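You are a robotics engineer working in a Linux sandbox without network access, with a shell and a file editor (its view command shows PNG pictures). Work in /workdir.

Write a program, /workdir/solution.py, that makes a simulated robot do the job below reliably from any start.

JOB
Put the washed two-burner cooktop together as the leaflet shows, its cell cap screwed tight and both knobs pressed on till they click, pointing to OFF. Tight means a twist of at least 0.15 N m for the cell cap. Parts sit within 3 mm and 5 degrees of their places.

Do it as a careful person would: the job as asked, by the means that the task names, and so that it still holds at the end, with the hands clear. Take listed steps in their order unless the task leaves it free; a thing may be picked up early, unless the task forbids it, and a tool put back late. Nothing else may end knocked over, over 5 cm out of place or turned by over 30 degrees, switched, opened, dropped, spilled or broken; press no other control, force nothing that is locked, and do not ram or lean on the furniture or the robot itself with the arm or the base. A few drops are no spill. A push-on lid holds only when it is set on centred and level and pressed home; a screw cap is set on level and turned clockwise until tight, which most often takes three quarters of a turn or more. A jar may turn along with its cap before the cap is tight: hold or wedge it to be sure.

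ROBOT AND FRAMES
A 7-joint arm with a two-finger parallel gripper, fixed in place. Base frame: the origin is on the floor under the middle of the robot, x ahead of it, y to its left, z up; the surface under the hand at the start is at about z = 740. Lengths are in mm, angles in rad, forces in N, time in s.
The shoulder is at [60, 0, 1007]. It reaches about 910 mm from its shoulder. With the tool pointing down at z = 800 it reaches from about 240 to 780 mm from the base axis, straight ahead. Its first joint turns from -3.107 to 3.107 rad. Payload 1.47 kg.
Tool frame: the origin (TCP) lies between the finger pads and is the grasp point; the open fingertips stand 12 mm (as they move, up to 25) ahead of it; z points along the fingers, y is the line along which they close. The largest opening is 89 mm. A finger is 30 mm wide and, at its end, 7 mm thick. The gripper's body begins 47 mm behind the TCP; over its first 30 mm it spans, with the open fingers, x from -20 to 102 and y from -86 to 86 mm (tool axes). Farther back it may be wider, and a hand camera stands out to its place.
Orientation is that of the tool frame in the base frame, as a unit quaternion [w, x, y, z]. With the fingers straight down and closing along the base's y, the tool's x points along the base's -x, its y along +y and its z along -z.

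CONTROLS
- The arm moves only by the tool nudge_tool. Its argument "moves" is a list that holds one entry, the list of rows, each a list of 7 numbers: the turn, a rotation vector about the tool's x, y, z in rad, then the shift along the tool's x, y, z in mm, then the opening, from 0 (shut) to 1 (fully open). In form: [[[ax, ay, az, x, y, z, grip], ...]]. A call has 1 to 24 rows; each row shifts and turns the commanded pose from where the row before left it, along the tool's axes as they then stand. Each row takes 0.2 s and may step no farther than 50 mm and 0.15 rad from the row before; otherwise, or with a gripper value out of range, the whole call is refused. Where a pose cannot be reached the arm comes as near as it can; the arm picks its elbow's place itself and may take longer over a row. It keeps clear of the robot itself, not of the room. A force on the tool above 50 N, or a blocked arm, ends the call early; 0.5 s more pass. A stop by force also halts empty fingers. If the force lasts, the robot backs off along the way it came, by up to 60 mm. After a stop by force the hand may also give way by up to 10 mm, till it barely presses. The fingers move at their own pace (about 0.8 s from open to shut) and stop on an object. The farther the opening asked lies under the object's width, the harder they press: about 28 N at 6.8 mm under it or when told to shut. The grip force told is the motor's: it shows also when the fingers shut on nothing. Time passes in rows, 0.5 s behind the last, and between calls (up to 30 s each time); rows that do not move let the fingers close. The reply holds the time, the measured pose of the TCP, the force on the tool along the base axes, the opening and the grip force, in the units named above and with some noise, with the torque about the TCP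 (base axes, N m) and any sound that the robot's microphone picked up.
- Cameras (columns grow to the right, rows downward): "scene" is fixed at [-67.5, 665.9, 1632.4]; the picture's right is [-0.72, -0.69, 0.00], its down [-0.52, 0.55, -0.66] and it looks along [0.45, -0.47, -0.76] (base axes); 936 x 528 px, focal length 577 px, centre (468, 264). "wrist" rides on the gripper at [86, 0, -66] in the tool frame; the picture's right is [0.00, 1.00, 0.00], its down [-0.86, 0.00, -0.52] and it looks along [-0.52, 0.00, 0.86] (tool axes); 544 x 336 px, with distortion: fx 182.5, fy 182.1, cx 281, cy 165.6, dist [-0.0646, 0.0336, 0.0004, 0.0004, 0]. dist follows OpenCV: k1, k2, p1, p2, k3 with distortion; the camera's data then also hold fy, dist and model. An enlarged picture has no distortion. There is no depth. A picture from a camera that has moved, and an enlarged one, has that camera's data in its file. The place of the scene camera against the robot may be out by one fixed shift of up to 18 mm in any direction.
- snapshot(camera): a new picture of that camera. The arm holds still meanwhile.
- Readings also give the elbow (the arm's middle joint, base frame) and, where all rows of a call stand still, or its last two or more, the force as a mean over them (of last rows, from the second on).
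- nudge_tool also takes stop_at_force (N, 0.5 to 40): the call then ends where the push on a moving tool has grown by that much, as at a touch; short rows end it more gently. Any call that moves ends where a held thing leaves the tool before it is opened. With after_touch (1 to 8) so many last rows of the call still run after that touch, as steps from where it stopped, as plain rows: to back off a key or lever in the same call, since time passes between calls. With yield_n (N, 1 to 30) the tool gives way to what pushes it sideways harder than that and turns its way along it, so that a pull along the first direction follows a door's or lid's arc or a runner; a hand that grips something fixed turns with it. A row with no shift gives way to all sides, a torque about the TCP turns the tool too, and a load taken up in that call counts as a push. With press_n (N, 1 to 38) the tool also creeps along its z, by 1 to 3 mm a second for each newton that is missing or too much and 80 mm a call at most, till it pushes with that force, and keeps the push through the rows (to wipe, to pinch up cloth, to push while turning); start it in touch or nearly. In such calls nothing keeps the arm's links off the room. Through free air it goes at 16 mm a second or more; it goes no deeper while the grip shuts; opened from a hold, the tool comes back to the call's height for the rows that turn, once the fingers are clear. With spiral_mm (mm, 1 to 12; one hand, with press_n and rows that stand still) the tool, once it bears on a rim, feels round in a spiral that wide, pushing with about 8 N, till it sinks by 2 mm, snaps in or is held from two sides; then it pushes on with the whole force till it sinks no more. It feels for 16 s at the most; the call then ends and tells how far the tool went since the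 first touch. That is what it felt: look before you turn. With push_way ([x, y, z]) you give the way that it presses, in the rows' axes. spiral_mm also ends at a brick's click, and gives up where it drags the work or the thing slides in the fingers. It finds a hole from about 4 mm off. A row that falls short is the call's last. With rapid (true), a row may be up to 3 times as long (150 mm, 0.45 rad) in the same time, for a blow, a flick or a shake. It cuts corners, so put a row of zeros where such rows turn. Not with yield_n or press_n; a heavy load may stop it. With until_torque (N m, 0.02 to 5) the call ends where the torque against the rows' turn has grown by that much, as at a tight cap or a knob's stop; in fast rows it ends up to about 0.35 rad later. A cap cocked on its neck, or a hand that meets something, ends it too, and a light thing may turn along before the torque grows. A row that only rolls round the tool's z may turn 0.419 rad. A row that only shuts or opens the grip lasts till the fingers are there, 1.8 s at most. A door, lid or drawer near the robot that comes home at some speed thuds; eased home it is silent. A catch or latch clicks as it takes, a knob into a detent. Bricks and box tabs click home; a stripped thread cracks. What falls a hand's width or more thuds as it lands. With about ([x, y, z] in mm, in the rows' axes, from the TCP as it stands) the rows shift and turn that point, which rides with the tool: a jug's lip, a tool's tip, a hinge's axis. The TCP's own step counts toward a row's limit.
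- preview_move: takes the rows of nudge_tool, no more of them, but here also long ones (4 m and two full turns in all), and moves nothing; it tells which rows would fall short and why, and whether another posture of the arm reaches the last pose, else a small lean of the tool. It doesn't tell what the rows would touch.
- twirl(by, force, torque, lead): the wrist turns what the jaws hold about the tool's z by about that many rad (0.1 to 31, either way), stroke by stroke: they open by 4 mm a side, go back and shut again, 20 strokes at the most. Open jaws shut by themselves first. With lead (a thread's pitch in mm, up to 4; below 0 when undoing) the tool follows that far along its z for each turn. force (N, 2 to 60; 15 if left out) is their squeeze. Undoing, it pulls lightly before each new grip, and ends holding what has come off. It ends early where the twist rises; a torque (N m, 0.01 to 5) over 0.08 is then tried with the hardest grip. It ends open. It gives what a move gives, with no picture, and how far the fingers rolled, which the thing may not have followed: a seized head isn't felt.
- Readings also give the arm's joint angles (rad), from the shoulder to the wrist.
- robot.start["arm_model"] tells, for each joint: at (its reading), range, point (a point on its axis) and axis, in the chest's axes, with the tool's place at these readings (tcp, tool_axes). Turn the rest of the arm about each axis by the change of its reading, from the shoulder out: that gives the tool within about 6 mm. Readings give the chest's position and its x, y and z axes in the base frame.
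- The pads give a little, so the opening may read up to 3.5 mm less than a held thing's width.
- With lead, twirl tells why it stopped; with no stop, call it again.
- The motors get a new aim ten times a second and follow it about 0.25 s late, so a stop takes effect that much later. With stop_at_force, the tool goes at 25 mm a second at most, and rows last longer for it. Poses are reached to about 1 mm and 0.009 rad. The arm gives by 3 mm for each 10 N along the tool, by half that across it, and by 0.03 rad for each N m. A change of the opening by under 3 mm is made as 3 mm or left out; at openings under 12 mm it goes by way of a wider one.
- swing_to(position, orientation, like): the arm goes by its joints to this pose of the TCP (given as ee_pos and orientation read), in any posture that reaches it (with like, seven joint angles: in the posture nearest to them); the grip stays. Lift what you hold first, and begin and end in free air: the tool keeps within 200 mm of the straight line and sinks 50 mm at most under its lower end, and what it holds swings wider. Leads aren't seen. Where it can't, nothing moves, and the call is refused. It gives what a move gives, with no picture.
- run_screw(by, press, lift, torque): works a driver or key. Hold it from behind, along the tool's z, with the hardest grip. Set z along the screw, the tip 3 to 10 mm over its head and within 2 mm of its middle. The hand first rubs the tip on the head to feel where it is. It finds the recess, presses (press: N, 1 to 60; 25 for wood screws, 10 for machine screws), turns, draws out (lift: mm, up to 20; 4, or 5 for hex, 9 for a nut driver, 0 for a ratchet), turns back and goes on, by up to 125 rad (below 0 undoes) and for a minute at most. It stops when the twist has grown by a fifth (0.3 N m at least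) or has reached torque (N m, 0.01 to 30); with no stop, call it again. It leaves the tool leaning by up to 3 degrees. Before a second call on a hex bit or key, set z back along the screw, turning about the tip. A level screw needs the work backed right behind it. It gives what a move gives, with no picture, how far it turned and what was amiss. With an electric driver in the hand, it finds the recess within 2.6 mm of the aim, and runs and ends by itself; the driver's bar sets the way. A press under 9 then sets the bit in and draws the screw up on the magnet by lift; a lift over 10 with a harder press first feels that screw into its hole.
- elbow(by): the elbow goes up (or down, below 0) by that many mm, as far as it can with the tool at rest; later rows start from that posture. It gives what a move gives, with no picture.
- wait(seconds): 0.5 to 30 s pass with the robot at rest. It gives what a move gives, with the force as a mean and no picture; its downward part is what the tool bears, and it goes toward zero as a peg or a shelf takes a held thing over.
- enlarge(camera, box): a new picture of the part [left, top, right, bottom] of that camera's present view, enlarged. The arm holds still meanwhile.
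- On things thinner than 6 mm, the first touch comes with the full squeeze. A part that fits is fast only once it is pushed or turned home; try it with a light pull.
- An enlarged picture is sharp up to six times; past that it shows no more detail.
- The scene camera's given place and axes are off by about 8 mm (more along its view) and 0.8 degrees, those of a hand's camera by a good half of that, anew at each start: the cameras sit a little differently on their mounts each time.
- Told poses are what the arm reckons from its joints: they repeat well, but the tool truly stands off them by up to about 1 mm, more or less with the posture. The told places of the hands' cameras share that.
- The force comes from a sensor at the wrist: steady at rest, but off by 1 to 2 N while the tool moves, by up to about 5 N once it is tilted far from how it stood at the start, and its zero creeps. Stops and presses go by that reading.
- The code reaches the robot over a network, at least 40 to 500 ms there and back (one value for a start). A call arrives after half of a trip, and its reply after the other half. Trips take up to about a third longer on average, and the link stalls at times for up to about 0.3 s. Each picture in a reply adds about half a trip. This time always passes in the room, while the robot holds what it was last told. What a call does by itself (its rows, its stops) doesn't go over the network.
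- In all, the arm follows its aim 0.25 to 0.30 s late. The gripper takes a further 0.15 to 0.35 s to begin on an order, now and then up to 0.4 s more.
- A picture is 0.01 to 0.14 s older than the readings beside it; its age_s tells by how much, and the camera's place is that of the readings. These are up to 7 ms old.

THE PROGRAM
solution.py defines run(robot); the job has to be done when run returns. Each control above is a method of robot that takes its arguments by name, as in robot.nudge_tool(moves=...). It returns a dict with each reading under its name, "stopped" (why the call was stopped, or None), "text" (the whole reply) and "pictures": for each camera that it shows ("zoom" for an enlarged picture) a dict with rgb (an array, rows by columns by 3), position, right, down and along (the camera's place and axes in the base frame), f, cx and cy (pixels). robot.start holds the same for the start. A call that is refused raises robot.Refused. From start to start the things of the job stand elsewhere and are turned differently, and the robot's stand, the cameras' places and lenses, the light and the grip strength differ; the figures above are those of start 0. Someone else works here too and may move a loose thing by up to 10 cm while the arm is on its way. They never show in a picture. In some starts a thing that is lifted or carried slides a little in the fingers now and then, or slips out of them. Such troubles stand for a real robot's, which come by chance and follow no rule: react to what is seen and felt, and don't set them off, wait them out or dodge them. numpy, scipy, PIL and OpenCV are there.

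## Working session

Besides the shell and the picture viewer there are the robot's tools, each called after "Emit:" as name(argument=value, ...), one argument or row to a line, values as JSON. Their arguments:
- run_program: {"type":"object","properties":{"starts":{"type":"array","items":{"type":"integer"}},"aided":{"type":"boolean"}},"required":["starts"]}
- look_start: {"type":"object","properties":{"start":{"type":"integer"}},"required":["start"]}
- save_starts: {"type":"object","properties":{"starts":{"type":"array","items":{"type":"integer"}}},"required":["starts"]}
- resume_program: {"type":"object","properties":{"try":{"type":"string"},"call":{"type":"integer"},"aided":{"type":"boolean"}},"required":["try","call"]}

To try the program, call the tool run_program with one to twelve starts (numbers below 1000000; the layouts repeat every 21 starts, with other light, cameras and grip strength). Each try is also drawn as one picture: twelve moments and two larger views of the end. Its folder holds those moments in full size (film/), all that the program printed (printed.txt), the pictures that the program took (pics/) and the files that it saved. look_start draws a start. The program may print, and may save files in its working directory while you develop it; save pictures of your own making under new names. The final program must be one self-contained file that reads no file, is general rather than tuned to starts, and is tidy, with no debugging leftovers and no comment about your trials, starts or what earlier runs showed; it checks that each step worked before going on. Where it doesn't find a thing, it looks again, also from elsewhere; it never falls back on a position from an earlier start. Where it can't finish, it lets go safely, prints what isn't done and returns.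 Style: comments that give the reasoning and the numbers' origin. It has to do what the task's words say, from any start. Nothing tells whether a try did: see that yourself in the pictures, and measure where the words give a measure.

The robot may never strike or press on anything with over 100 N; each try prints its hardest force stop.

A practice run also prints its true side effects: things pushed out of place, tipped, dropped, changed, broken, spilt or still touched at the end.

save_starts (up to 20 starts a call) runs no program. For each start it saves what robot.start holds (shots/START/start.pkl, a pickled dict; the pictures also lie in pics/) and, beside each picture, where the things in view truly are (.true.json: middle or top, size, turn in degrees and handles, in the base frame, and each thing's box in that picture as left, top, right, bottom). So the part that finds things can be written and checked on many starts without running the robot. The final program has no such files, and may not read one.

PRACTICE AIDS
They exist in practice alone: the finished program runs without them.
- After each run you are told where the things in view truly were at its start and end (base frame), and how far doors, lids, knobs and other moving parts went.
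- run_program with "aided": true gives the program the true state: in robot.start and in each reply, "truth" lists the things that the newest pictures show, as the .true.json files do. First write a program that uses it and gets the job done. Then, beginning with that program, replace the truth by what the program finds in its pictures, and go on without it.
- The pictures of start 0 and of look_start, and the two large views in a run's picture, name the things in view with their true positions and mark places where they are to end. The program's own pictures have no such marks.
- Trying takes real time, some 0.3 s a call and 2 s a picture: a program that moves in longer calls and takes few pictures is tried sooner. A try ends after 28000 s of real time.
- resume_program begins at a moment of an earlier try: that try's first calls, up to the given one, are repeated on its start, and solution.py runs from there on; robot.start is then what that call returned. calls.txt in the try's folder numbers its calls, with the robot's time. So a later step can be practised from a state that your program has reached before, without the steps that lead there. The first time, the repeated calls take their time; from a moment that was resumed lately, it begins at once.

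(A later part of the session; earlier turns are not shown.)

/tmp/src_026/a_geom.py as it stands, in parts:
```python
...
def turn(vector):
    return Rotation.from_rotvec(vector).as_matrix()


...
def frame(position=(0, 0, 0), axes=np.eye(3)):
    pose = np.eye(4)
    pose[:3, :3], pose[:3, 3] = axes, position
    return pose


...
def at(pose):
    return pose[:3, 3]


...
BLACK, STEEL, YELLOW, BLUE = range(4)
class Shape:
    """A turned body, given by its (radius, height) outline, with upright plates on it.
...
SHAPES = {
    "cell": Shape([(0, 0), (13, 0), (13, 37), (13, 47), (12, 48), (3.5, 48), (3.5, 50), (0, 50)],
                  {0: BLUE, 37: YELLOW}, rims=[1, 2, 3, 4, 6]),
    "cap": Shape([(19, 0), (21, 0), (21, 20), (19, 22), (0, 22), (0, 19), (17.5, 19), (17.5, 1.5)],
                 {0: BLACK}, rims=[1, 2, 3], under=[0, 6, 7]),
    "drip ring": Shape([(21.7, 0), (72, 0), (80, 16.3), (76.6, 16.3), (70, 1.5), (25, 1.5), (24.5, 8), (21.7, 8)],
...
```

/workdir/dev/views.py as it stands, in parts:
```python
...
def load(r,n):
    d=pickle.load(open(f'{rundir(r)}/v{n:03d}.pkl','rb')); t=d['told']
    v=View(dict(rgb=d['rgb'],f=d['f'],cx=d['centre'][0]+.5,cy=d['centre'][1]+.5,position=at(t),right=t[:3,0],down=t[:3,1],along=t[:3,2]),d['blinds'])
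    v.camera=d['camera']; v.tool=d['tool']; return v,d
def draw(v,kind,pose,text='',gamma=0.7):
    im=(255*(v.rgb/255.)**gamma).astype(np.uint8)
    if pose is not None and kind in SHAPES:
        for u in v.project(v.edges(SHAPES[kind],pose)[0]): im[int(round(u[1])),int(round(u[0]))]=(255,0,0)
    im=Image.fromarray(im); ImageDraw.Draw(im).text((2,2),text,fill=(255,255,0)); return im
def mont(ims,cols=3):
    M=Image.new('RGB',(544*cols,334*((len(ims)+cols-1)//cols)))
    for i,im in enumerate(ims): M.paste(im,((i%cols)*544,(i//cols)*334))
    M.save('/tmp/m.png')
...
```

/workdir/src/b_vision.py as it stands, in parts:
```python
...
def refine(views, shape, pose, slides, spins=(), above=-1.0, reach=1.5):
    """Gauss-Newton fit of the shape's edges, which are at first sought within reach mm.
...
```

Emit:
run_program(
  starts=[33,34,35,36,37,38],
)

```text
start 33: the program ran to its end; ended at 154 s after 86 calls; force stops 0; side effects: hob cup small is still touched; picture: runs/027_start33/film.png
truly, at the start (base frame, mm): drip ring middle [728.0, 460.0, 748.0], turned 134.0 degrees; large burner cup middle [310.0, -60.0, 756.0], turned -107.0 degrees; large flame ring middle [305.0, 69.0, 748.0], turned 162.0 degrees; large flame cover middle [257.0, -278.0, 747.0], turned -40.0 degrees; pot stand middle [365.0, 418.0, 773.0], turned -37.0 degrees; drip ring middle [560.0, -409.0, 748.0], turned -90.0 degrees; small burner cup middle [281.0, 169.0, 756.0], turned -42.0 degrees; small flame ring middle [298.0, -157.0, 748.0], turned -55.0 degrees; small flame cover middle [269.0, 252.0, 747.0], turned 18.0 degrees; pot stand middle [300.0, -447.0, 773.0], turned -18.0 degrees; igniter cell middle [225.0, 600.0, 765.0], turned 135.0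 degrees; control knob middle [422.0, 607.0, 753.0], turned -98.0 degrees; control knob middle [595.0, -576.0, 753.0], turned -163.0 degrees; cell cap middle [464.0, -580.0, 751.0], turned 55.0 degrees; two-burner cooktop middle [515.0, -15.0, 786.0], turned -90.0 degrees
truly, at the end (base frame, mm): drip ring middle [728.0, 460.0, 748.0], turned 134.0 degrees; large burner cup middle [310.0, -60.0, 756.0], turned -107.0 degrees; large flame ring middle [305.0, 69.0, 748.0], turned 162.0 degrees; large flame cover middle [257.0, -278.0, 747.0], turned -40.0 degrees; pot stand middle [365.0, 418.0, 773.0], turned -37.0 degrees; drip ring middle [560.0, -409.0, 748.0], turned -90.0 degrees; small burner cup middle [280.0, 169.0, 772.0], turned -42.0 degrees; small flame ring middle [298.0, -157.0, 748.0], turned -55.0 degrees; small flame cover middle [269.0, 252.0, 747.0], turned 18.0 degrees; pot stand middle [300.0, -447.0, 773.0], turned -18.0 degrees; igniter cell middle [225.0, 600.0, 765.0], turned 135.0 degrees; control knob middle [422.0, 607.0, 753.0], turned -98.0 degrees; control knob middle [595.0, -576.0, 753.0], turned -163.0 degrees; cell cap middle [464.0, -580.0, 751.0], turned 55.0 degrees; two-burner cooktop middle [515.0, -15.0, 786.0], turned -90.0 degrees
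ution.py", line 1871, in run
    job.assemble()
    ~~~~~~~~~~~~^^
  File "solution.py", line 1988, in assemble
    self.topple(self.find(kind)[0])
    ~~~~~~~~~~~^^^^^^^^^^^^^^^^^^^^
  File "solution.py", line 1962, in topple
    _Job.convey(self, shifted(pose, 15 * Z)); arm.move(grasp.tool(pose), 5, stop_at_force=5)
                      ~~~~~~~^^^^^^^^^^^^^^
  File "solution.py", line 53, in shifted
    return frame(by) @ pose
           ~~~~~~~~~~^~~~~~
ValueError: matmul: Input operand 1 does not have enough dimensions (has 0, gufunc core with signature (n?,k),(k,m?)->(n?,m?) requires 1)

start 34: the program ran to its end; ended at 200 s after 88 calls; force stops 0; side effects: hob cup small is still touched; picture: runs/027_start34/film.png
truly, at the start (base frame, mm): drip ring middle [696.0, 422.0, 748.0], turned -59.0 degrees; large burner cup middle [315.0, 17.0, 756.0], turned -12.0 degrees; large flame ring middle [250.0, 261.0, 748.0], turned -92.0 degrees; large flame cover middle [248.0, -187.0, 747.0], turned 98.0 degrees; pot stand middle [349.0, 450.0, 773.0], turned -33.0 degrees; drip ring middle [678.0, -442.0, 748.0], turned 110.0 degrees; small burner cup middle [230.0, -11.0, 756.0], turned 60.0 degrees; small flame ring middle [309.0, -92.0, 748.0], turned -156.0 degrees; small flame cover middle [241.0, 132.0, 747.0], turned -106.0 degrees; pot stand middle [386.0, -431.0, 773.0], turned -38.0 degrees; igniter cell middle [326.0, 622.0, 765.0], turned -62.0 degrees; control knob middle [520.0, 572.0, 753.0], turned 7.0 degrees; control knob middle [367.0, -636.0, 753.0], turned -26.0 degrees; cell cap middle [275.0, -634.0, 751.0], turned -16.0 degrees; two-burner cooktop middle [515.0, -15.0, 786.0], turned -90.0 degrees
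truly, at the end (base frame, mm): drip ring middle [696.0, 422.0, 748.0], turned -59.0 degrees; large burner cup middle [315.0, 17.0, 756.0], turned -12.0 degrees; large flame cover middle [248.0, -187.0, 747.0], turned 98.0 degrees; pot stand middle [349.0, 450.0, 773.0], turned -33.0 degrees; drip ring middle [678.0, -442.0, 748.0], turned 110.0 degrees; small burner cup middle [231.0, -12.0, 771.0], turned 60.0 degrees; small flame ring middle [309.0, -92.0, 748.0], turned -156.0 degrees; pot stand middle [386.0, -431.0, 773.0], turned -38.0 degrees; igniter cell middle [326.0, 622.0, 765.0], turned -62.0 degrees; control knob middle [520.0, 572.0, 753.0], turned 7.0 degrees; control knob middle [367.0, -636.0, 753.0], turned -26.0 degrees; cell cap middle [275.0, -634.0, 751.0], turned -16.0 degrees; two-burner cooktop middle [515.0, -15.0, 786.0], turned -90.0 degrees
ution.py", line 1871, in run
    job.assemble()
    ~~~~~~~~~~~~^^
  File "solution.py", line 1988, in assemble
    self.topple(self.find(kind)[0])
    ~~~~~~~~~~~^^^^^^^^^^^^^^^^^^^^
  File "solution.py", line 1962, in topple
    _Job.convey(self, shifted(pose, 15 * Z)); arm.move(grasp.tool(pose), 5, stop_at_force=5)
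                      ~~~~~~~^^^^^^^^^^^^^^
  File "solution.py", line 53, in shifted
    return frame(by) @ pose
           ~~~~~~~~~~^~~~~~
ValueError: matmul: Input operand 1 does not have enough dimensions (has 0, gufunc core with signature (n?,k),(k,m?)->(n?,m?) requires 1)

start 35: the program ran to its end; ended at 193 s after 88 calls; force stops 0; side effects: hob knob small is still touched; picture: runs/027_start35/film.png
truly, at the start (base frame, mm): drip ring middle [567.0, 412.0, 748.0], turned -179.0 degrees; large burner cup middle [319.0, 27.0, 756.0], turned 111.0 degrees; large flame ring middle [299.0, 222.0, 748.0], turned -69.0 degrees; large flame cover middle [317.0, -227.0, 747.0], turned -94.0 degrees; pot stand middle [332.0, 421.0, 773.0], turned -44.0 degrees; drip ring middle [631.0, -442.0, 748.0], turned -67.0 degrees; small burner cup middle [207.0, -27.0, 756.0], turned 104.0 degrees; small flame ring middle [297.0, -141.0, 748.0], turned -32.0 degrees; small flame cover middle [300.0, 124.0, 747.0], turned -43.0 degrees; pot stand middle [333.0, -441.0, 773.0], turned -46.0 degrees; igniter cell middle [265.0, 602.0, 765.0], turned -176.0 degrees; control knob middle [507.0, 608.0, 753.0], turned 164.0 degrees; control knob middle [575.0, -607.0, 753.0], turned 47.0 degrees; cell cap middle [351.0, -610.0, 751.0], turned -97.0 degrees
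truly, at the end (base frame, mm): drip ring middle [567.0, 412.0, 748.0], turned -179.0 degrees; large burner cup middle [319.0, 27.0, 756.0], turned 111.0 degrees; large flame ring middle [299.0, 222.0, 748.0], turned -69.0 degrees; large flame cover middle [317.0, -227.0, 747.0], turned -94.0 degrees; pot stand middle [332.0, 421.0, 773.0], turned -44.0 degrees; drip ring middle [631.0, -442.0, 748.0], turned -67.0 degrees; small burner cup middle [207.0, -27.0, 756.0], turned 104.0 degrees; small flame ring middle [297.0, -141.0, 748.0], turned -32.0 degrees; small flame cover middle [300.0, 124.0, 747.0], turned -43.0 degrees; pot stand middle [333.0, -441.0, 773.0], turned -46.0 degrees; igniter cell middle [265.0, 602.0, 765.0], turned -176.0 degrees; control knob middle [507.0, 608.0, 753.0], turned 164.0 degrees; control knob middle [575.0, -607.0, 768.0], turned 47.0 degrees; cell cap middle [351.0, -610.0, 751.0], turned -97.0 degrees
ution.py", line 1871, in run
    job.assemble()
    ~~~~~~~~~~~~^^
  File "solution.py", line 1988, in assemble
    self.topple(self.find(kind)[0])
    ~~~~~~~~~~~^^^^^^^^^^^^^^^^^^^^
  File "solution.py", line 1962, in topple
    _Job.convey(self, shifted(pose, 15 * Z)); arm.move(grasp.tool(pose), 5, stop_at_force=5)
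                      ~~~~~~~^^^^^^^^^^^^^^
  File "solution.py", line 53, in shifted
    return frame(by) @ pose
           ~~~~~~~~~~^~~~~~
ValueError: matmul: Input operand 1 does not have enough dimensions (has 0, gufunc core with signature (n?,k),(k,m?)->(n?,m?) requires 1)

start 36: the program ran to its end; ended at 229 s after 126 calls; force stops 0; side effects: hob knob small is still touched; picture: runs/027_start36/film.png
truly, at the start (base frame, mm): drip ring middle [574.0, 476.0, 748.0], turned -34.0 degrees; large burner cup middle [303.0, 13.0, 756.0], turned 39.0 degrees; large flame ring middle [236.0, 152.0, 748.0], turned 171.0 degrees; large flame cover middle [320.0, -288.0, 747.0], turned -91.0 degrees; pot stand middle [294.0, 413.0, 773.0], turned -179.0 degrees; drip ring middle [673.0, -426.0, 748.0], turned -21.0 degrees; small burner cup middle [320.0, 124.0, 756.0], turned -108.0 degrees; small flame ring middle [311.0, -193.0, 748.0], turned 129.0 degrees; small flame cover middle [315.0, 242.0, 747.0], turned -94.0 degrees; pot stand middle [315.0, -462.0, 773.0], turned -142.0 degrees; igniter cell middle [439.0, 631.0, 765.0], turned 75.0 degrees; control knob middle [423.0, 491.0, 753.0], turned 82.0 degrees; control knob middle [473.0, -646.0, 753.0], turned 145.0 degrees; cell cap middle [350.0, -646.0, 751.0], turned -42.0 degrees
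truly, at the end (base frame, mm): drip ring middle [574.0, 476.0, 748.0], turned -34.0 degrees; large flame cover middle [320.0, -288.0, 747.0], turned -91.0 degrees; pot stand middle [294.0, 413.0, 773.0], turned -179.0 degrees; drip ring middle [673.0, -426.0, 748.0], turned -21.0 degrees; small burner cup middle [320.0, 124.0, 756.0], turned -108.0 degrees; small flame ring middle [311.0, -193.0, 748.0], turned 129.0 degrees; pot stand middle [315.0, -462.0, 773.0], turned -142.0 degrees; igniter cell middle [439.0, 631.0, 765.0], turned 75.0 degrees; control knob middle [423.0, 491.0, 753.0], turned 82.0 degrees; control knob middle [473.0, -647.0, 768.0], turned 145.0 degrees; cell cap middle [350.0, -646.0, 751.0], turned -42.0 degrees
ution.py", line 1871, in run
    job.assemble()
    ~~~~~~~~~~~~^^
  File "solution.py", line 1988, in assemble
    self.topple(self.find(kind)[0])
    ~~~~~~~~~~~^^^^^^^^^^^^^^^^^^^^
  File "solution.py", line 1962, in topple
    _Job.convey(self, shifted(pose, 15 * Z)); arm.move(grasp.tool(pose), 5, stop_at_force=5)
                      ~~~~~~~^^^^^^^^^^^^^^
  File "solution.py", line 53, in shifted
    return frame(by) @ pose
           ~~~~~~~~~~^~~~~~
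ValueError: matmul: Input operand 1 does not have enough dimensions (has 0, gufunc core with signature (n?,k),(k,m?)->(n?,m?) requires 1)

start 37: the program ran to its end; ended at 1159 s after 635 calls; force stops 1, the hardest at 50 N; side effects: none; picture: runs/027_start37/film.png
truly, at the start (base frame, mm): drip ring middle [675.0, 494.0, 748.0], turned 9.0 degrees; large burner cup middle [242.0, -55.0, 756.0], turned -89.0 degrees; large flame ring middle [294.0, 249.0, 748.0], turned -114.0 degrees; large flame cover middle [285.0, -142.0, 747.0], turned -113.0 degrees; pot stand middle [341.0, 531.0, 773.0], turned -40.0 degrees; drip ring middle [661.0, -312.0, 748.0], turned -93.0 degrees; small burner cup middle [289.0, 165.0, 756.0], turned 179.0 degrees; small flame ring middle [328.0, -45.0, 748.0], turned -92.0 degrees; small flame cover middle [266.0, 337.0, 747.0], turned -103.0 degrees; pot stand middle [338.0, -332.0, 773.0], turned -45.0 degrees; igniter cell middle [303.0, 701.0, 765.0], turned -94.0 degrees; control knob middle [410.0, 727.0, 753.0], turned -146.0 degrees; control knob middle [592.0, -462.0, 753.0], turned -75.0 degrees; cell cap middle [464.0, -536.0, 751.0], turned -114.0 degrees; two-burner cooktop middle [515.0, 85.0, 786.0], turned -90.0 degrees
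truly, at the end (base frame, mm): drip ring middle [675.0, 494.0, 748.0], turned 9.0 degrees; large burner cup middle [242.0, -55.0, 756.0], turned -89.0 degrees; large flame ring middle [294.0, 249.0, 748.0], turned -114.0 degrees; large flame cover middle [285.0, -142.0, 747.0], turned -113.0 degrees; pot stand middle [341.0, 531.0, 773.0], turned -40.0 degrees; drip ring middle [661.0, -312.0, 748.0], turned -93.0 degrees; small burner cup middle [275.0, 98.0, 756.0], turned 121.0 degrees; small flame ring middle [473.0, -227.0, 748.0], turned -38.0 degrees; small flame cover middle [266.0, 337.0, 747.0], turned -103.0 degrees; pot stand middle [338.0, -332.0, 773.0], turned -45.0 degrees; igniter cell middle [303.0, 701.0, 765.0], turned -94.0 degrees; control knob middle [507.0, 513.0, 753.0], turned -73.0 degrees; control knob middle [592.0, -462.0, 753.0], turned -75.0 degrees; cell cap middle [461.0, -542.0, 751.0], turned -12.0 degrees
time cap

start 38: the program ran to its end; ended at 169 s after 88 calls; force stops 0; side effects: hob cup small is still touched; picture: runs/027_start38/film.png
truly, at the start (base frame, mm): drip ring middle [670.0, 306.0, 748.0], turned 132.0 degrees; large burner cup middle [241.0, -117.0, 756.0], turned 92.0 degrees; large flame ring middle [263.0, 72.0, 748.0], turned -124.0 degrees; large flame cover middle [233.0, -369.0, 747.0], turned -100.0 degrees; pot stand middle [360.0, 370.0, 773.0], turned 95.0 degrees; drip ring middle [640.0, -559.0, 748.0], turned -136.0 degrees; small burner cup middle [328.0, 221.0, 756.0], turned -67.0 degrees; small flame ring middle [280.0, -265.0, 748.0], turned 41.0 degrees; small flame cover middle [274.0, -40.0, 747.0], turned 119.0 degrees; pot stand middle [354.0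, -533.0, 773.0], turned -41.0 degrees; igniter cell middle [324.0, 504.0, 765.0], turned -126.0 degrees; control knob middle [564.0, 490.0, 753.0], turned -110.0 degrees; control knob middle [265.0, -709.0, 753.0], turned 99.0 degrees; cell cap middle [361.0, -713.0, 751.0], turned 52.0 degrees
truly, at the end (base frame, mm): drip ring middle [670.0, 306.0, 748.0], turned 132.0 degrees; large burner cup middle [241.0, -117.0, 756.0], turned 92.0 degrees; large flame ring middle [263.0, 72.0, 748.0], turned -124.0 degrees; large flame cover middle [233.0, -369.0, 747.0], turned -100.0 degrees; pot stand middle [360.0, 370.0, 773.0], turned 95.0 degrees; drip ring middle [640.0, -559.0, 748.0], turned -136.0 degrees; small burner cup middle [328.0, 222.0, 771.0], turned -67.0 degrees; small flame ring middle [280.0, -265.0, 748.0], turned 41.0 degrees; small flame cover middle [274.0, -40.0, 747.0], turned 119.0 degrees; pot stand middle [354.0, -533.0, 773.0], turned -41.0 degrees; igniter cell middle [324.0, 504.0, 765.0], turned -126.0 degrees; control knob middle [564.0, 490.0, 753.0], turned -110.0 degrees; control knob middle [265.0, -709.0, 753.0], turned 99.0 degrees; cell cap middle [361.0, -713.0, 751.0], turned 52.0 degrees; two-burner cooktop middle [515.0, -115.0, 786.0], turned -90.0 degrees
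ution.py", line 1871, in run
    job.assemble()
    ~~~~~~~~~~~~^^
  File "solution.py", line 1988, in assemble
    self.topple(self.find(kind)[0])
    ~~~~~~~~~~~^^^^^^^^^^^^^^^^^^^^
  File "solution.py", line 1962, in topple
    _Job.convey(self, shifted(pose, 15 * Z)); arm.move(grasp.tool(pose), 5, stop_at_force=5)
                      ~~~~~~~^^^^^^^^^^^^^^
  File "solution.py", line 53, in shifted
    return frame(by) @ pose
           ~~~~~~~~~~^~~~~~
ValueError: matmul: Input operand 1 does not have enough dimensions (has 0, gufunc core with signature (n?,k),(k,m?)->(n?,m?) requires 1)
```

```bash
cd /workdir && grep -vE "locate2|scan|stock|guess|measure|convey|in hand" runs/027_start37/log.txt | sed -E 's/ +/ /g' | cut -c1-190 | tail -70
```

```text
289s chosen knob [ 0.85 680.11 775.59 0. -0. 0.09] True 0.04 1
300s shut 14.50 23.70 [-0.2 0.4 -0.4] [237.0, 205.1, 1131.0]
303s NOTE RECOVERED knob True
305s chosen knob [ 0.85 679.63 775.44 -0.01 -0.02 -0.55] True 12.88 1
315s set down [507.09 512.5 740.12] 0.00 0.00 [0.24 0.51 0.17] [ 0.85 680.28 775.7 -0.01 -0.02 -0.55]
320s chosen small cup [ 0.64 278.21 785.48 -0.64 -0.39 -1.02] True 7.91 1
335s shut 44.00 24.30 [-0.4 0.4 -0.4] [74.0, 1.0, 1304.0]
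337s chosen small cup [ 0.62 234.24 812.35 -1.05 0.06 1.51] True 28.20 1
356s NOTE toppled small cup [275.02 97.63 816.55] 1.80
384s locate small cup [328.05 10.63 757.63] 3.11 0.54 66.21 [327.74 6. 748.12] [v28]
384s chosen small cup [ 0.09 256.49 769.17 -0.69 -0.57 -0.88] False 143.06 1
402s TROUBLE the small cup is not where it was [276.6 62.2 812.9] 62.10
430s locate small cup [328.27 11.38 757.53] 3.10 0.52 59.40 [326.92 10.4 748.95] [v32]
430s chosen small cup [ 0.08 258.61 766.87 -0.73 -0.75 -0.77] False 113.80 1
445s TROUBLE the small cup is not where it was [271.3 57.9 801.4] 62.10
474s locate small cup [328.06 11.18 757.29] 3.11 0.52 59.35 [326.78 10.49 749.02] [v36]
474s chosen small cup [ 0.09 256.22 768.95 -0.69 -0.57 -0.88] False 142.13 1
492s TROUBLE the small cup is not where it was [276.3 63.2 811.9] 62.10
520s locate small cup [328.11 11.17 757.29] 3.11 0.51 57.26 [326.73 10.41 748.43] [v40]
520s chosen small cup [ 0.09 256.27 769. -0.69 -0.57 -0.88] False 142.14 1
538s TROUBLE the small cup is not where it was [276.4 62.5 812.9] 62.10
567s locate small cup [328.28 11.4 757.18] 3.10 0.50 53.15 [327.01 10.51 749.25] [v44]
567s chosen small cup [ 0.07 258.25 766.52 -0.7 -0.78 -0.73] False 116.20 1
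586s TROUBLE the small cup is not where it was [269.9 56.2 801. ] 62.10
615s locate small cup [328.19 11.34 757.18] 3.10 0.52 58.51 [326.9 10.44 749.16] [v48]
615s chosen small cup [ 0.09 256.4 768.6 -0.69 -0.57 -0.88] False 142.74 1
639s shut 41.70 23.40 [-0.2 0.1 -0.1] [86.0, 26.0, 1302.1]
642s chosen small cup [ 0.49 225.14 771.23 -0.74 -0.51 -0.96] False 26.81 1
645s NOTE stop stopped in row 2: the held thing left the tool; the commanded pose is [313.6 23.3 801.3] [-0.1 0.1 -0.2]
646s TROUBLE the small cup has slipped out of the fingers [313.7 23.3 801. ] 0.00
675s locate small cup [342.5 0.59 757.79] 3.11 0.51 56.88 [341.52 0.3 751.11] [v54]
675s chosen small ring [ -0.19 267.35 769.94 0.67 -0.41 1.02] True 25.99 1
705s shut 47.60 23.70 [-0.8 -0.4 -0.2] [81.8, -21.0, 1302.8]
708s chosen small ring [ -0.51 475.42 770.08 0.57 0.51 2.29] False 26.45 1
740s set down [ 472.5 -226.47 740.12] 0.00 0.00 [ 0.25 0.08 -0.03] [ -0.51 475.67 770.2 0.57 0.51 2.3 ]
744s chosen small cup [ 0. 282.58 766.48 0. 0. -0. ] False 175.81 1
762s shut 43.50 23.40 [-6.5 -1.4 5.9] [67.8, 6.1, 1304.9]
765s chosen small cup [ 0.43 235.54 766.85 0.01 -0. 0.52] False 18.56 1
785s set down [275.36 97.23 772.83] 3.11 0.00 [ 0.19 -0.19 5.55] [ 0.42 231.52 771.7 0.13 -0.2 0.53]
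812s locate small cup [268.72 91.69 757.8 ] 3.10 0.45 33.56 [266.3 90.05 748.12] [v65]
812s chosen small cup [ 0.46 234.18 767.14 -0.92 0.51 -2.07] False 115.75 1
836s shut 43.50 23.80 [-0.7 0. 0.2] [189.9, 110.1, 1251.1]
839s chosen small cup [ 0.43 235.94 773.76 -0.69 -0.09 1.7 ] False 23.24 1
861s set down [275.02 97.63 759.51] 1.45 -0.00 [-0.23 0.17 -1.07] [ 0.44 235.46 771.5 -0.74 -0.09 1.69]
893s locate small cup [275.71 91.32 757.14] 0.97 0.65 120.12 [274.87 91.45 755.43] [v72]
893s chosen small cup [ 0.37 235.03 773.24 0. -0. -1.46] False 12.58 1
914s shut 43.50 24.20 [-0.7 0. 0.1] [17.0, -39.8, 1299.1]
917s chosen small cup [ 0.4 230.85 771.99 0.79 -0.56 0.94] False 25.77 1
935s set down [275.02 97.63 740.12] 0.00 0.00 [0.17 0.14 0.18] [ 0.4 231.68 774.3 0.7 -0.51 0.94]
944s chosen small cup [ 0.43 236.14 781.54 0. -0. -0. ] True 0.00 1
957s shut 43.50 23.90 [-0.8 -0.5 0.5] [-5.0, -15.0, 1297.0]
960s NOTE RECOVERED small cup True
962s chosen small cup [ 0.43 236.12 781.79 -0. 0. -0.63] True 15.65 1
972s set down [275.02 97.63 740.12] 0.00 0.00 [-0.01 0.07 0.08] [ 0.43 236.11 781.7 -0. 0. -0.63]
976s chosen cap [ -0.93 664.28 770.65 0. -0.75 0. ] True 7.50 1
997s shut 41.70 23.50 [-0.7 0. 0.1] [199.9, -193.2, 1184.9]
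999s chosen cap [ -0.88 662.22 812.16 -1.01 -0.28 1.84] True 27.03 1
1016s NOTE toppled cap [ 463.8 -535.99 812.48] 1.80
1042s locate cap [ 492.67 -487.1 751.5 ] 3.13 0.62 140.11 [ 493.1 -486.6 751.12] [v86]
1042s chosen cap [ -0.86 650.67 770.54 0.6 -0.07 -1.69] False 97.87 1
1065s shut 41.70 23.90 [-1. -0.3 0.1] [197.1, -224.9, 1146.0]
1068s chosen cap [ -0.93 665.38 768.73 0.69 -0.71 0.77] False 27.11 1
1085s set down [ 463.8 -535.99 761.1 ] 1.55 0.00 [ 0.27 -0.04 -0.3 ] [ -0.93 665.67 768.3 0.69 -0.72 0.76]
1115s locate cap [ 475.78 -527.95 760.85] 1.57 0.63 107.11 [ 475.52 -527.47 763.42] [v93]
1115s chosen cap [ -0.9 673.08 771.39 -0.11 0.1 0.83] False 31.66 1
1136s shut 41.10 23.30 [-1. -0.6 0. ] [226.0, -228.1, 1102.1]
1139s chosen cap [ -0.92 667.86 766.27 -0.67 -0.78 -0.71] False 26.57 1
1155s set down [ 463.8 -535.99 750.49] 0.40 2.21 [0.11 0.48 0.23] [ -0.92 667.58 766.4 -0.67 -0.78 -0.71]
1159s NOTE time cap
real 1773 cpu 254 {'low': 1075.2, 'j3': 2.03}
```

```bash
cd /workdir && sed -E 's/ +/ /g' runs/027_start37/log.txt | grep -E "^(40[0-9]|44[0-9]|63[0-9]|64[0-9]|75[0-9]|76[0-9]|77[0-9]|78[0-9])s|NOTE reply" | cut -c1-220; python3 dev/views.py 027_start37 3 28-30 34 50-52 54 65
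```

```text
402s measure small cup [329.48 9.41 773.62] -1.17 [ 1.5 -0.68 0. ] 0.41 [v30]
402s TROUBLE the small cup is not where it was [276.6 62.2 812.9] 62.10
445s measure small cup [327.51 12.38 773.52] 0.18 [-0.7 0.36 0. ] 0.39 [v34]
445s TROUBLE the small cup is not where it was [271.3 57.9 801.4] 62.10
631s measure small cup [327.36 12.08 774.85] 0.51 [-0.67 0.11 1.68] 0.43 [v50]
636s measure small cup [327.12 11.23 774.85] 0.51 [-0.24 -0.84 0. ] 0.45 [v51]
639s shut 41.70 23.40 [-0.2 0.1 -0.1] [86.0, 26.0, 1302.1]
642s in hand small cup [-2.12 0.48 2.41] [ 0. 0. -0.] 0.74 41.70 [v52]
642s chosen small cup [ 0.49 225.14 771.23 -0.74 -0.51 -0.96] False 26.81 1
642s convey 15.00
645s NOTE stop stopped in row 2: the held thing left the tool; the commanded pose is [313.6 23.3 801.3] [-0.1 0.1 -0.2]
646s TROUBLE the small cup has slipped out of the fingers [313.7 23.3 801. ] 0.00
754s measure small cup [343.79 0.96 771.97] -0.46 [ 1.41 0.88 -1.81] 0.58 [v60]
759s measure small cup [342.38 0.08 773.78] -0.46 [0. 0. 0.] 0.00 [v61]
762s shut 43.50 23.40 [-6.5 -1.4 5.9] [67.8, 6.1, 1304.9]
765s in hand small cup [-0. -0. 0.] [ 0. -0. -0.] 0.00 43.50 [v62]
765s chosen small cup [ 0.43 235.54 766.85 0.01 -0. 0.52] False 18.56 1
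765s convey 33.00
779s in hand small cup [6.07 0.1 0.66] [ 0. -0.23 0. ] 0.51 43.50 [v63]
785s set down [275.36 97.23 772.83] 3.11 0.00 [ 0.19 -0.19 5.55] [ 0.42 231.52 771.7 0.13 -0.2 0.53]
```

View /tmp/m.png

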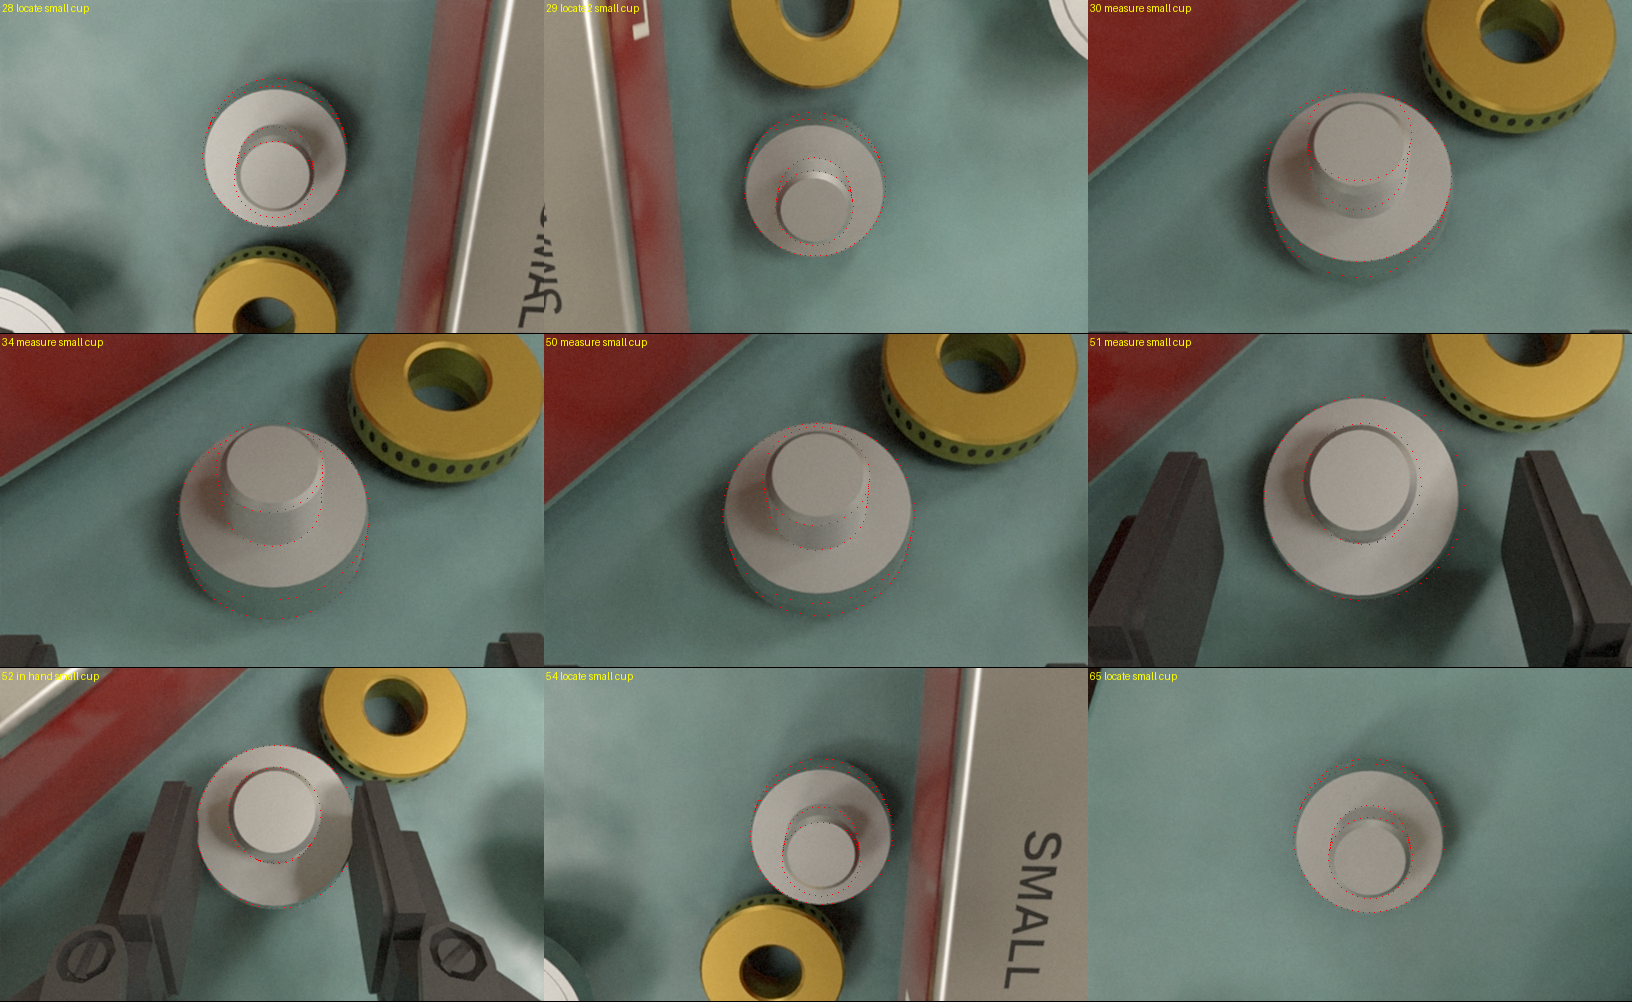

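```bash
cd /workdir && awk '$2>744 && $2<770' runs/027_start37/calls.txt | tr '\n' ';'; echo; cat runs/027_start37/printed.txt | head; cat > /tmp/t.py <<'EOF'
exec(open('/workdir/dev/views.py').read().split("if __name__")[0])
from scipy.optimize import minimize
vs=[load('027_start37',n)[0] for n in (28,29,30,34,50,51)]
def mk(p):
    stem,ch,z1,z2,r=p
    return Shape([(0,0),(stem-ch,0),(stem,ch),(stem,z1),(r,z2),(r,32),(r-3,32),(r-4,31),(r-4,25),(stem-4.3,25),(0,25)],{0:STEEL},rims=[4,5,6,7,9],under=[1,2,3])
pose=frame([328.2,11,772.3],turn(X*np.pi))
def score(p):
    s=mk(p); fs=[refine([v],s,pose,(X,Y),reach=1.5) for v in vs]
    return np.mean([f.match for f in fs]),fs
p=np.array([11,1.5,16,20,22.])
print(score(p)[0])
for rnd in range(2):
  for i,ds in ((2,(-2,-1,-.5,0,.5,1,2,3)),(3,(-2,-1,-.5,0,.5,1,2)),(1,(-.5,-.25,0,.25,.5)),(0,(-.3,0,.3))):
    r=[]
    for d in ds:
        q=p.copy(); q[i]+=d; r.append(score(q)[0])
    p[i]+=ds[int(np.argmax(r))]; print(i,np.round(r,2),p)
sc,fs=score(p); print([round(f.match,2) for f in fs],[at(f.pose) for f in fs])
SHAPES['small cup']=mk(p); mont([draw(v,'small cup',f.pose) for v,f in zip(vs,fs)],3)
EOF
python3 /tmp/t.py
```

```text
386 744.4 s wait;387 745.6 s preview_move;388 747.9 s nudge_tool;389 748.9 s elbow;390 752.2 s nudge_tool;391 753.2 s elbow;392 754.4 s wait;393 754.5 s enlarge;394 755.8 s nudge_tool;395 759.3 s nudge_tool;396 759.4 s enlarge;397 760.6 s nudge_tool;398 762.5 s nudge_tool;399 764.1 s nudge_tool;400 765.3 s wait;401 765.4 s enlarge;402 766.0 s preview_move;
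time cap
0.6216135509211134
2 [0.6  0.61 0.62 0.62 0.62 0.61 0.6  0.6 ] [11.   1.5 16.  20.  22. ]
3 [0.62 0.63 0.63 0.62 0.61 0.6  0.59] [11.   1.5 16.  19.  22. ]
1 [0.53 0.59 0.63 0.59 0.53] [11.   1.5 16.  19.  22. ]
0 [0.5  0.63 0.5 ] [11.   1.5 16.  19.  22. ]
2 [0.61 0.62 0.63 0.63 0.63 0.62 0.61 0.6 ] [11.   1.5 16.  19.  22. ]
3 [0.55 0.62 0.63 0.63 0.63 0.62 0.6 ] [11.   1.5 16.  19.  22. ]
1 [0.53 0.59 0.63 0.59 0.53] [11.   1.5 16.  19.  22. ]
0 [0.5  0.63 0.5 ] [11.   1.5 16.  19.  22. ]
[np.float64(0.72), np.float64(0.62), np.float64(0.54), np.float64(0.57), np.float64(0.57), np.float64(0.77)] [array([328.15,  10.98, 772.3 ]), array([328.07,  11.08, 772.3 ]), array([328.15,  10.83, 772.3 ]), array([327.97,  11.16, 772.3 ]), array([328.08,  10.81, 772.3 ]), array([327.98,  10.93, 772.3 ])]
```

```bash
cd /workdir && grep swing_to runs/027_start37/calls.txt | tr '\n' ';'; echo; grep -vE "locate2|scan|stock|guess|measure|convey|in hand" runs/027_start37/log.txt | sed -E 's/ +/ /g' | cut -c1-150 | head -18; grep -h "NOTE reply" runs/0[12]*/log.txt | cut -d' ' -f4-9 | sort | uniq -c | sort -rn | head
```

```text
1 4.0 s swing_to;219 407.7 s swing_to;241 451.1 s swing_to;263 497.4 s swing_to;285 543.6 s swing_to;307 591.7 s swing_to;341 652.1 s swing_to;497 944.2 s swing_to;
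0s NOTE mode A /workdir/runs/027_start37
5s triangle 0 3.50 [510.35 102.82 815. ]
60s calibration [ 1.61 0.08 -1.93 0.37 0.38 0.34] [514.75 100.27 815.12] 0.05 11 0.13 1.20 [-0.39 0.73 0.52] [ 86.47 -0.03 -66.31]
133s survey [('drip ring', array([ 660.4, -311.3])), ('pot stand', array([ 338.4, -331.4])), ('drip ring', array([674.2, 493.7])), ('pot stand', array
133s chosen knob [ 1.12 799.59 769.45 0.36 -0.66 0.5 ] True 7.70 1
174s shut 38.10 23.90 [-0.4 -0.1 0.1] [198.0, 252.1, 1084.0]
176s chosen knob [ 1.09 785.94 812.17 0.8 -0.68 -2.27] True 32.60 1
195s NOTE toppled knob [408.69 726.44 811.82] 1.80
221s locate knob [394.68 628.31 751.59] 0.00 0.55 84.88 [394.6 627.7 752.27] [v14]
221s chosen knob [ 1.08 713.38 775.76 0. -0.06 0.08] False 22.13 1
265s shut 14.50 24.00 [-0.3 -0.1 -0.1] [196.1, 247.0, 1103.0]
268s chosen knob [ 0.85 681.8 777.33 0. -0.07 0.08] False 17.15 1
284s set down [507.09 512.5 740.12] 0.00 0.00 [ 0.24 0.19 -0.74] [ 0.85 681.89 776.4 0. -0.07 0.09]
289s chosen knob [ 0.85 680.11 775.59 0. -0. 0.09] True 0.04 1
300s shut 14.50 23.70 [-0.2 0.4 -0.4] [237.0, 205.1, 1131.0]
303s NOTE RECOVERED knob True
305s chosen knob [ 0.85 679.63 775.44 -0.01 -0.02 -0.55] True 12.88 1
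315s set down [507.09 512.5 740.12] 0.00 0.00 [0.24 0.51 0.17] [ 0.85 680.28 775.7 -0.01 -0.02 -0.55]
      1 heard: thud, thud [132.0, 628.8, 847.1]
      1 heard: thud [192.7, 630.9, 812.5]
      1 heard: thud [181.8, 617.2, 811.8]
```

View /workdir/runs/027_start37/film.png

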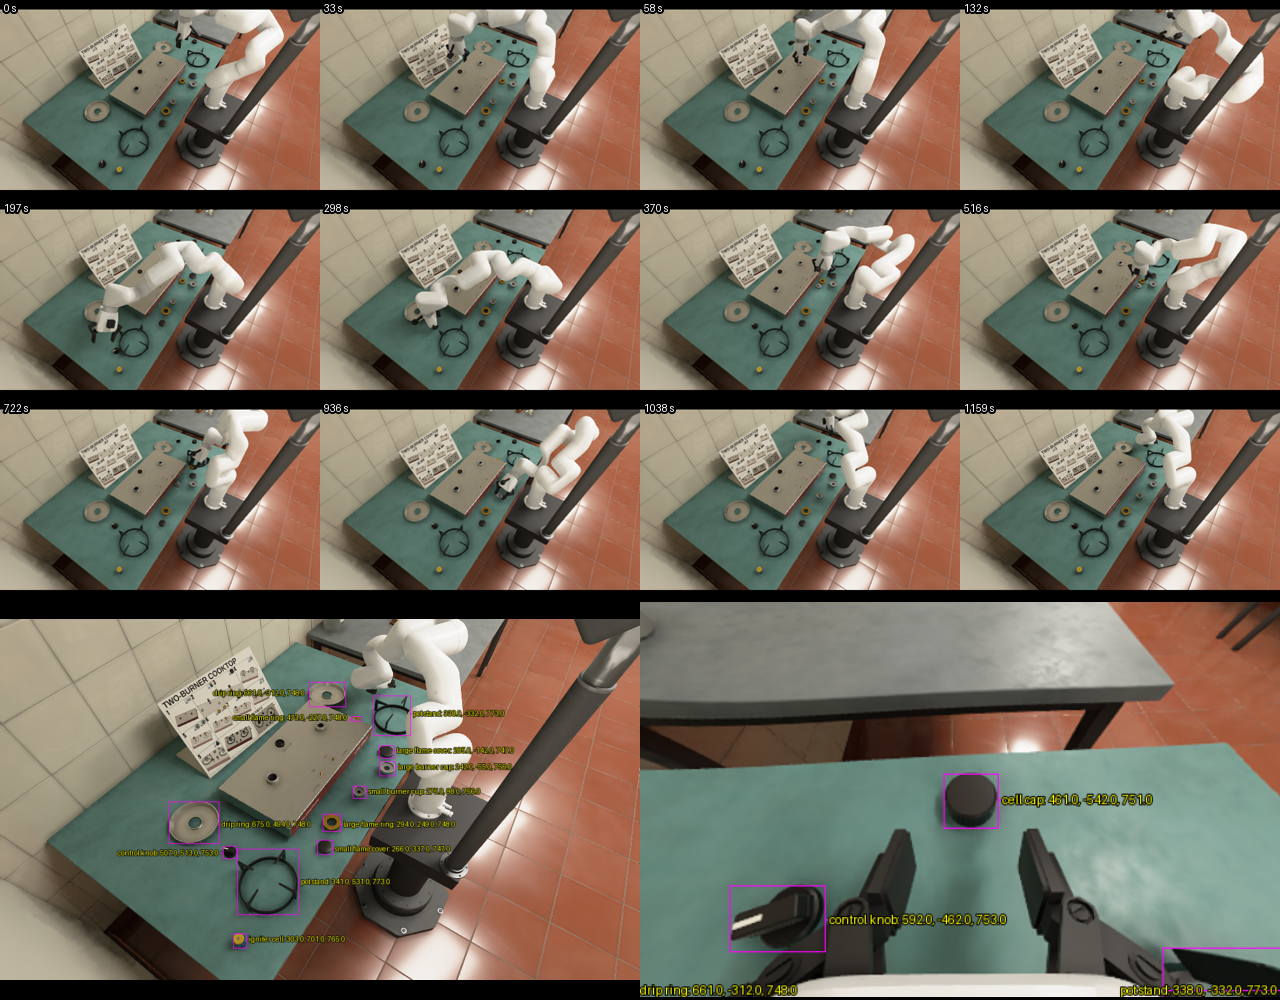

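```bash
cd /workdir && cat > solution.py <<'EOF'
def run(robot):
    print(robot.start["stopped"], robot.start["ee_pos"], robot.start["force"]); print(robot.start["text"][:600])
EOF
```

```text
(no output)
```

Emit:
resume_program(
  try="027_start37",
  call=397,
)

```text
start 37: the program ran to its end; ended at 761 s after 0 calls; force stops 1, the hardest at 50 N; side effects: hob body is still touched; picture: runs/028_start37/film.png
truly, at the start (base frame, mm): drip ring middle [675.0, 494.0, 748.0], turned 9.0 degrees; large burner cup middle [242.0, -55.0, 756.0], turned -89.0 degrees; large flame ring middle [294.0, 249.0, 748.0], turned -114.0 degrees; large flame cover middle [285.0, -142.0, 747.0], turned -113.0 degrees; pot stand middle [341.0, 531.0, 773.0], turned -40.0 degrees; drip ring middle [661.0, -312.0, 748.0], turned -93.0 degrees; small burner cup middle [289.0, 165.0, 756.0], turned 179.0 degrees; small flame ring middle [328.0, -45.0, 748.0], turned -92.0 degrees; small flame cover middle [266.0, 337.0, 747.0], turned -103.0 degrees; pot stand middle [338.0, -332.0, 773.0], turned -45.0 degrees; igniter cell middle [303.0, 701.0, 765.0], turned -94.0 degrees; control knob middle [410.0, 727.0, 753.0], turned -146.0 degrees; control knob middle [592.0, -462.0, 753.0], turned -75.0 degrees; cell cap middle [464.0, -536.0, 751.0], turned -114.0 degrees; two-burner cooktop middle [515.0, 85.0, 786.0], turned -90.0 degrees
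truly, at the end (base frame, mm): drip ring middle [675.0, 494.0, 748.0], turned 9.0 degrees; large burner cup middle [242.0, -55.0, 756.0], turned -89.0 degrees; large flame ring middle [294.0, 249.0, 748.0], turned -114.0 degrees; large flame cover middle [285.0, -142.0, 747.0], turned -113.0 degrees; pot stand middle [341.0, 531.0, 773.0], turned -40.0 degrees; drip ring middle [661.0, -312.0, 748.0], turned -93.0 degrees; small burner cup middle [343.0, 1.0, 756.0], turned 141.0 degrees; small flame cover middle [266.0, 337.0, 747.0], turned -103.0 degrees; pot stand middle [338.0, -332.0, 773.0], turned -45.0 degrees; igniter cell middle [303.0, 701.0, 765.0], turned -94.0 degrees; control knob middle [507.0, 513.0, 753.0], turned -73.0 degrees; control knob middle [592.0, -462.0, 753.0], turned -75.0 degrees; cell cap middle [464.0, -536.0, 751.0], turned -114.0 degrees; two-burner cooktop middle [515.0, 85.0, 786.0], turned -90.0 degrees
None [342.1, 0.7, 767.9] [-4.2, -1.7, 2.6]
time_s: 760.6
ee_pos: [342.1, 0.7, 767.9]
orientation: [-0.002, 1.0, 0.0, 0.002]
force: [-4.2, -1.7, 2.6]
wrist_torque: [0.11, -0.34, 0.05]
gripper_width: 62.4
grasp_force: 0.0
joint angles: [-0.105, -0.152, 0.12, 2.918, 0.059, 0.372, -0.042]
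elbow: [68.1, 6.1, 1305.0]
joints allow a turn about the tool's z of: [3.491, -3.142]
chest position: [0.1, -0.1, 1007.0]
chest axes: [[1.0, 0.0, 0.0001], [0.0, 1.0, 0.0], [-0.0001, 0.0, 1.0]]
stops so far: 1, the hardest at 50 N
```

```bash
cd /workdir && awk '($2>395 && $2<409) || ($2>622 && $2<654) || ($2>690 && $2<745)' runs/027_start37/calls.txt | tr '\n' ';' | sed 's/nudge_tool/n/g; s/ s / /g'; grep -l "force stops [1-9]" -r runs/*/printed.txt | head
```

```text
212 397.1 n;213 398.2 elbow;214 399.7 n;215 400.7 elbow;216 401.8 wait;217 402.0 enlarge;218 404.7 n;219 407.7 swing_to;321 623.4 preview_move;322 626.3 n;323 627.3 elbow;324 628.6 n;325 629.6 elbow;326 630.7 wait;327 630.9 enlarge;328 632.2 n;329 635.7 n;330 635.8 enlarge;331 637.3 n;332 639.4 n;333 641.1 n;334 642.2 wait;335 642.4 enlarge;336 643.3 preview_move;337 644.6 n;338 645.8 wait;339 647.0 wait;340 649.2 n;341 652.1 swing_to;358 691.4 n;359 693.2 elbow;360 695.3 n;361 696.6 elbow;362 697.8 wait;363 697.9 enlarge;364 699.2 n;365 702.7 n;366 702.9 enlarge;367 705.3 n;368 707.0 n;369 708.1 wait;370 708.3 enlarge;371 709.0 preview_move;372 714.3 n;373 715.3 elbow;374 721.0 n;375 722.0 elbow;376 727.2 n;377 728.2 elbow;378 733.8 n;379 734.8 elbow;380 735.9 wait;381 736.1 enlarge;382 737.6 n;383 739.9 n;384 741.4 n;385 743.3 n;386 744.4 wait;
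```

Emit:
resume_program(
  try="027_start37",
  call=395,
)

```text
start 37: the program ran to its end; ended at 759 s after 0 calls; force stops 1, the hardest at 50 N; side effects: hob body is still touched; picture: runs/029_start37/film.png
truly, at the start (base frame, mm): drip ring middle [675.0, 494.0, 748.0], turned 9.0 degrees; large burner cup middle [242.0, -55.0, 756.0], turned -89.0 degrees; large flame ring middle [294.0, 249.0, 748.0], turned -114.0 degrees; large flame cover middle [285.0, -142.0, 747.0], turned -113.0 degrees; pot stand middle [341.0, 531.0, 773.0], turned -40.0 degrees; drip ring middle [661.0, -312.0, 748.0], turned -93.0 degrees; small burner cup middle [289.0, 165.0, 756.0], turned 179.0 degrees; small flame ring middle [328.0, -45.0, 748.0], turned -92.0 degrees; small flame cover middle [266.0, 337.0, 747.0], turned -103.0 degrees; pot stand middle [338.0, -332.0, 773.0], turned -45.0 degrees; igniter cell middle [303.0, 701.0, 765.0], turned -94.0 degrees; control knob middle [410.0, 727.0, 753.0], turned -146.0 degrees; control knob middle [592.0, -462.0, 753.0], turned -75.0 degrees; cell cap middle [464.0, -536.0, 751.0], turned -114.0 degrees; two-burner cooktop middle [515.0, 85.0, 786.0], turned -90.0 degrees
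truly, at the end (base frame, mm): drip ring middle [675.0, 494.0, 748.0], turned 9.0 degrees; large burner cup middle [242.0, -55.0, 756.0], turned -89.0 degrees; large flame ring middle [294.0, 249.0, 748.0], turned -114.0 degrees; large flame cover middle [285.0, -142.0, 747.0], turned -113.0 degrees; pot stand middle [341.0, 531.0, 773.0], turned -40.0 degrees; drip ring middle [661.0, -312.0, 748.0], turned -93.0 degrees; small burner cup middle [343.0, 1.0, 756.0], turned 141.0 degrees; small flame cover middle [266.0, 337.0, 747.0], turned -103.0 degrees; pot stand middle [338.0, -332.0, 773.0], turned -45.0 degrees; igniter cell middle [303.0, 701.0, 765.0], turned -94.0 degrees; control knob middle [507.0, 513.0, 753.0], turned -73.0 degrees; control knob middle [592.0, -462.0, 753.0], turned -75.0 degrees; cell cap middle [464.0, -536.0, 751.0], turned -114.0 degrees; two-burner cooktop middle [515.0, 85.0, 786.0], turned -90.0 degrees
stopped in row 14: the force on the tool passed its limit at 50 N (the readings are from after the stop); the commanded pose is now the measured one [341.7, 0.7, 768.6] [-0.4, 0.0, 0.0]
time_s: 759.3
ee_pos: [341.7, 0.7, 768.6]
orientation: [0.0, 1.0, -0.001, 0.0]
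force: [-0.4, 0.0, 0.0]
wrist_torque: [-0.03, -0.05, -0.03]
gripper_width: 62.4
grasp_force: 0.0
joint angles: [-0.108, -0.155, 0.126, 2.915, 0.051, 0.382, -0.03]
elbow: [67.1, 6.1, 1305.0]
joints allow a turn about the tool's z of: [3.491, -3.142]
chest position: [0.2, -0.1, 1007.0]
chest axes: [[1.0, 0.0, 0.0], [0.0, 1.0, 0.0], [0.0, 0.0, 1.0]]
stops so far: 1, the hardest at 50 N
stopped in row 14: the force on the tool passed its limit at 50 N (the readings are from after the stop); the commanded pose is now the
```

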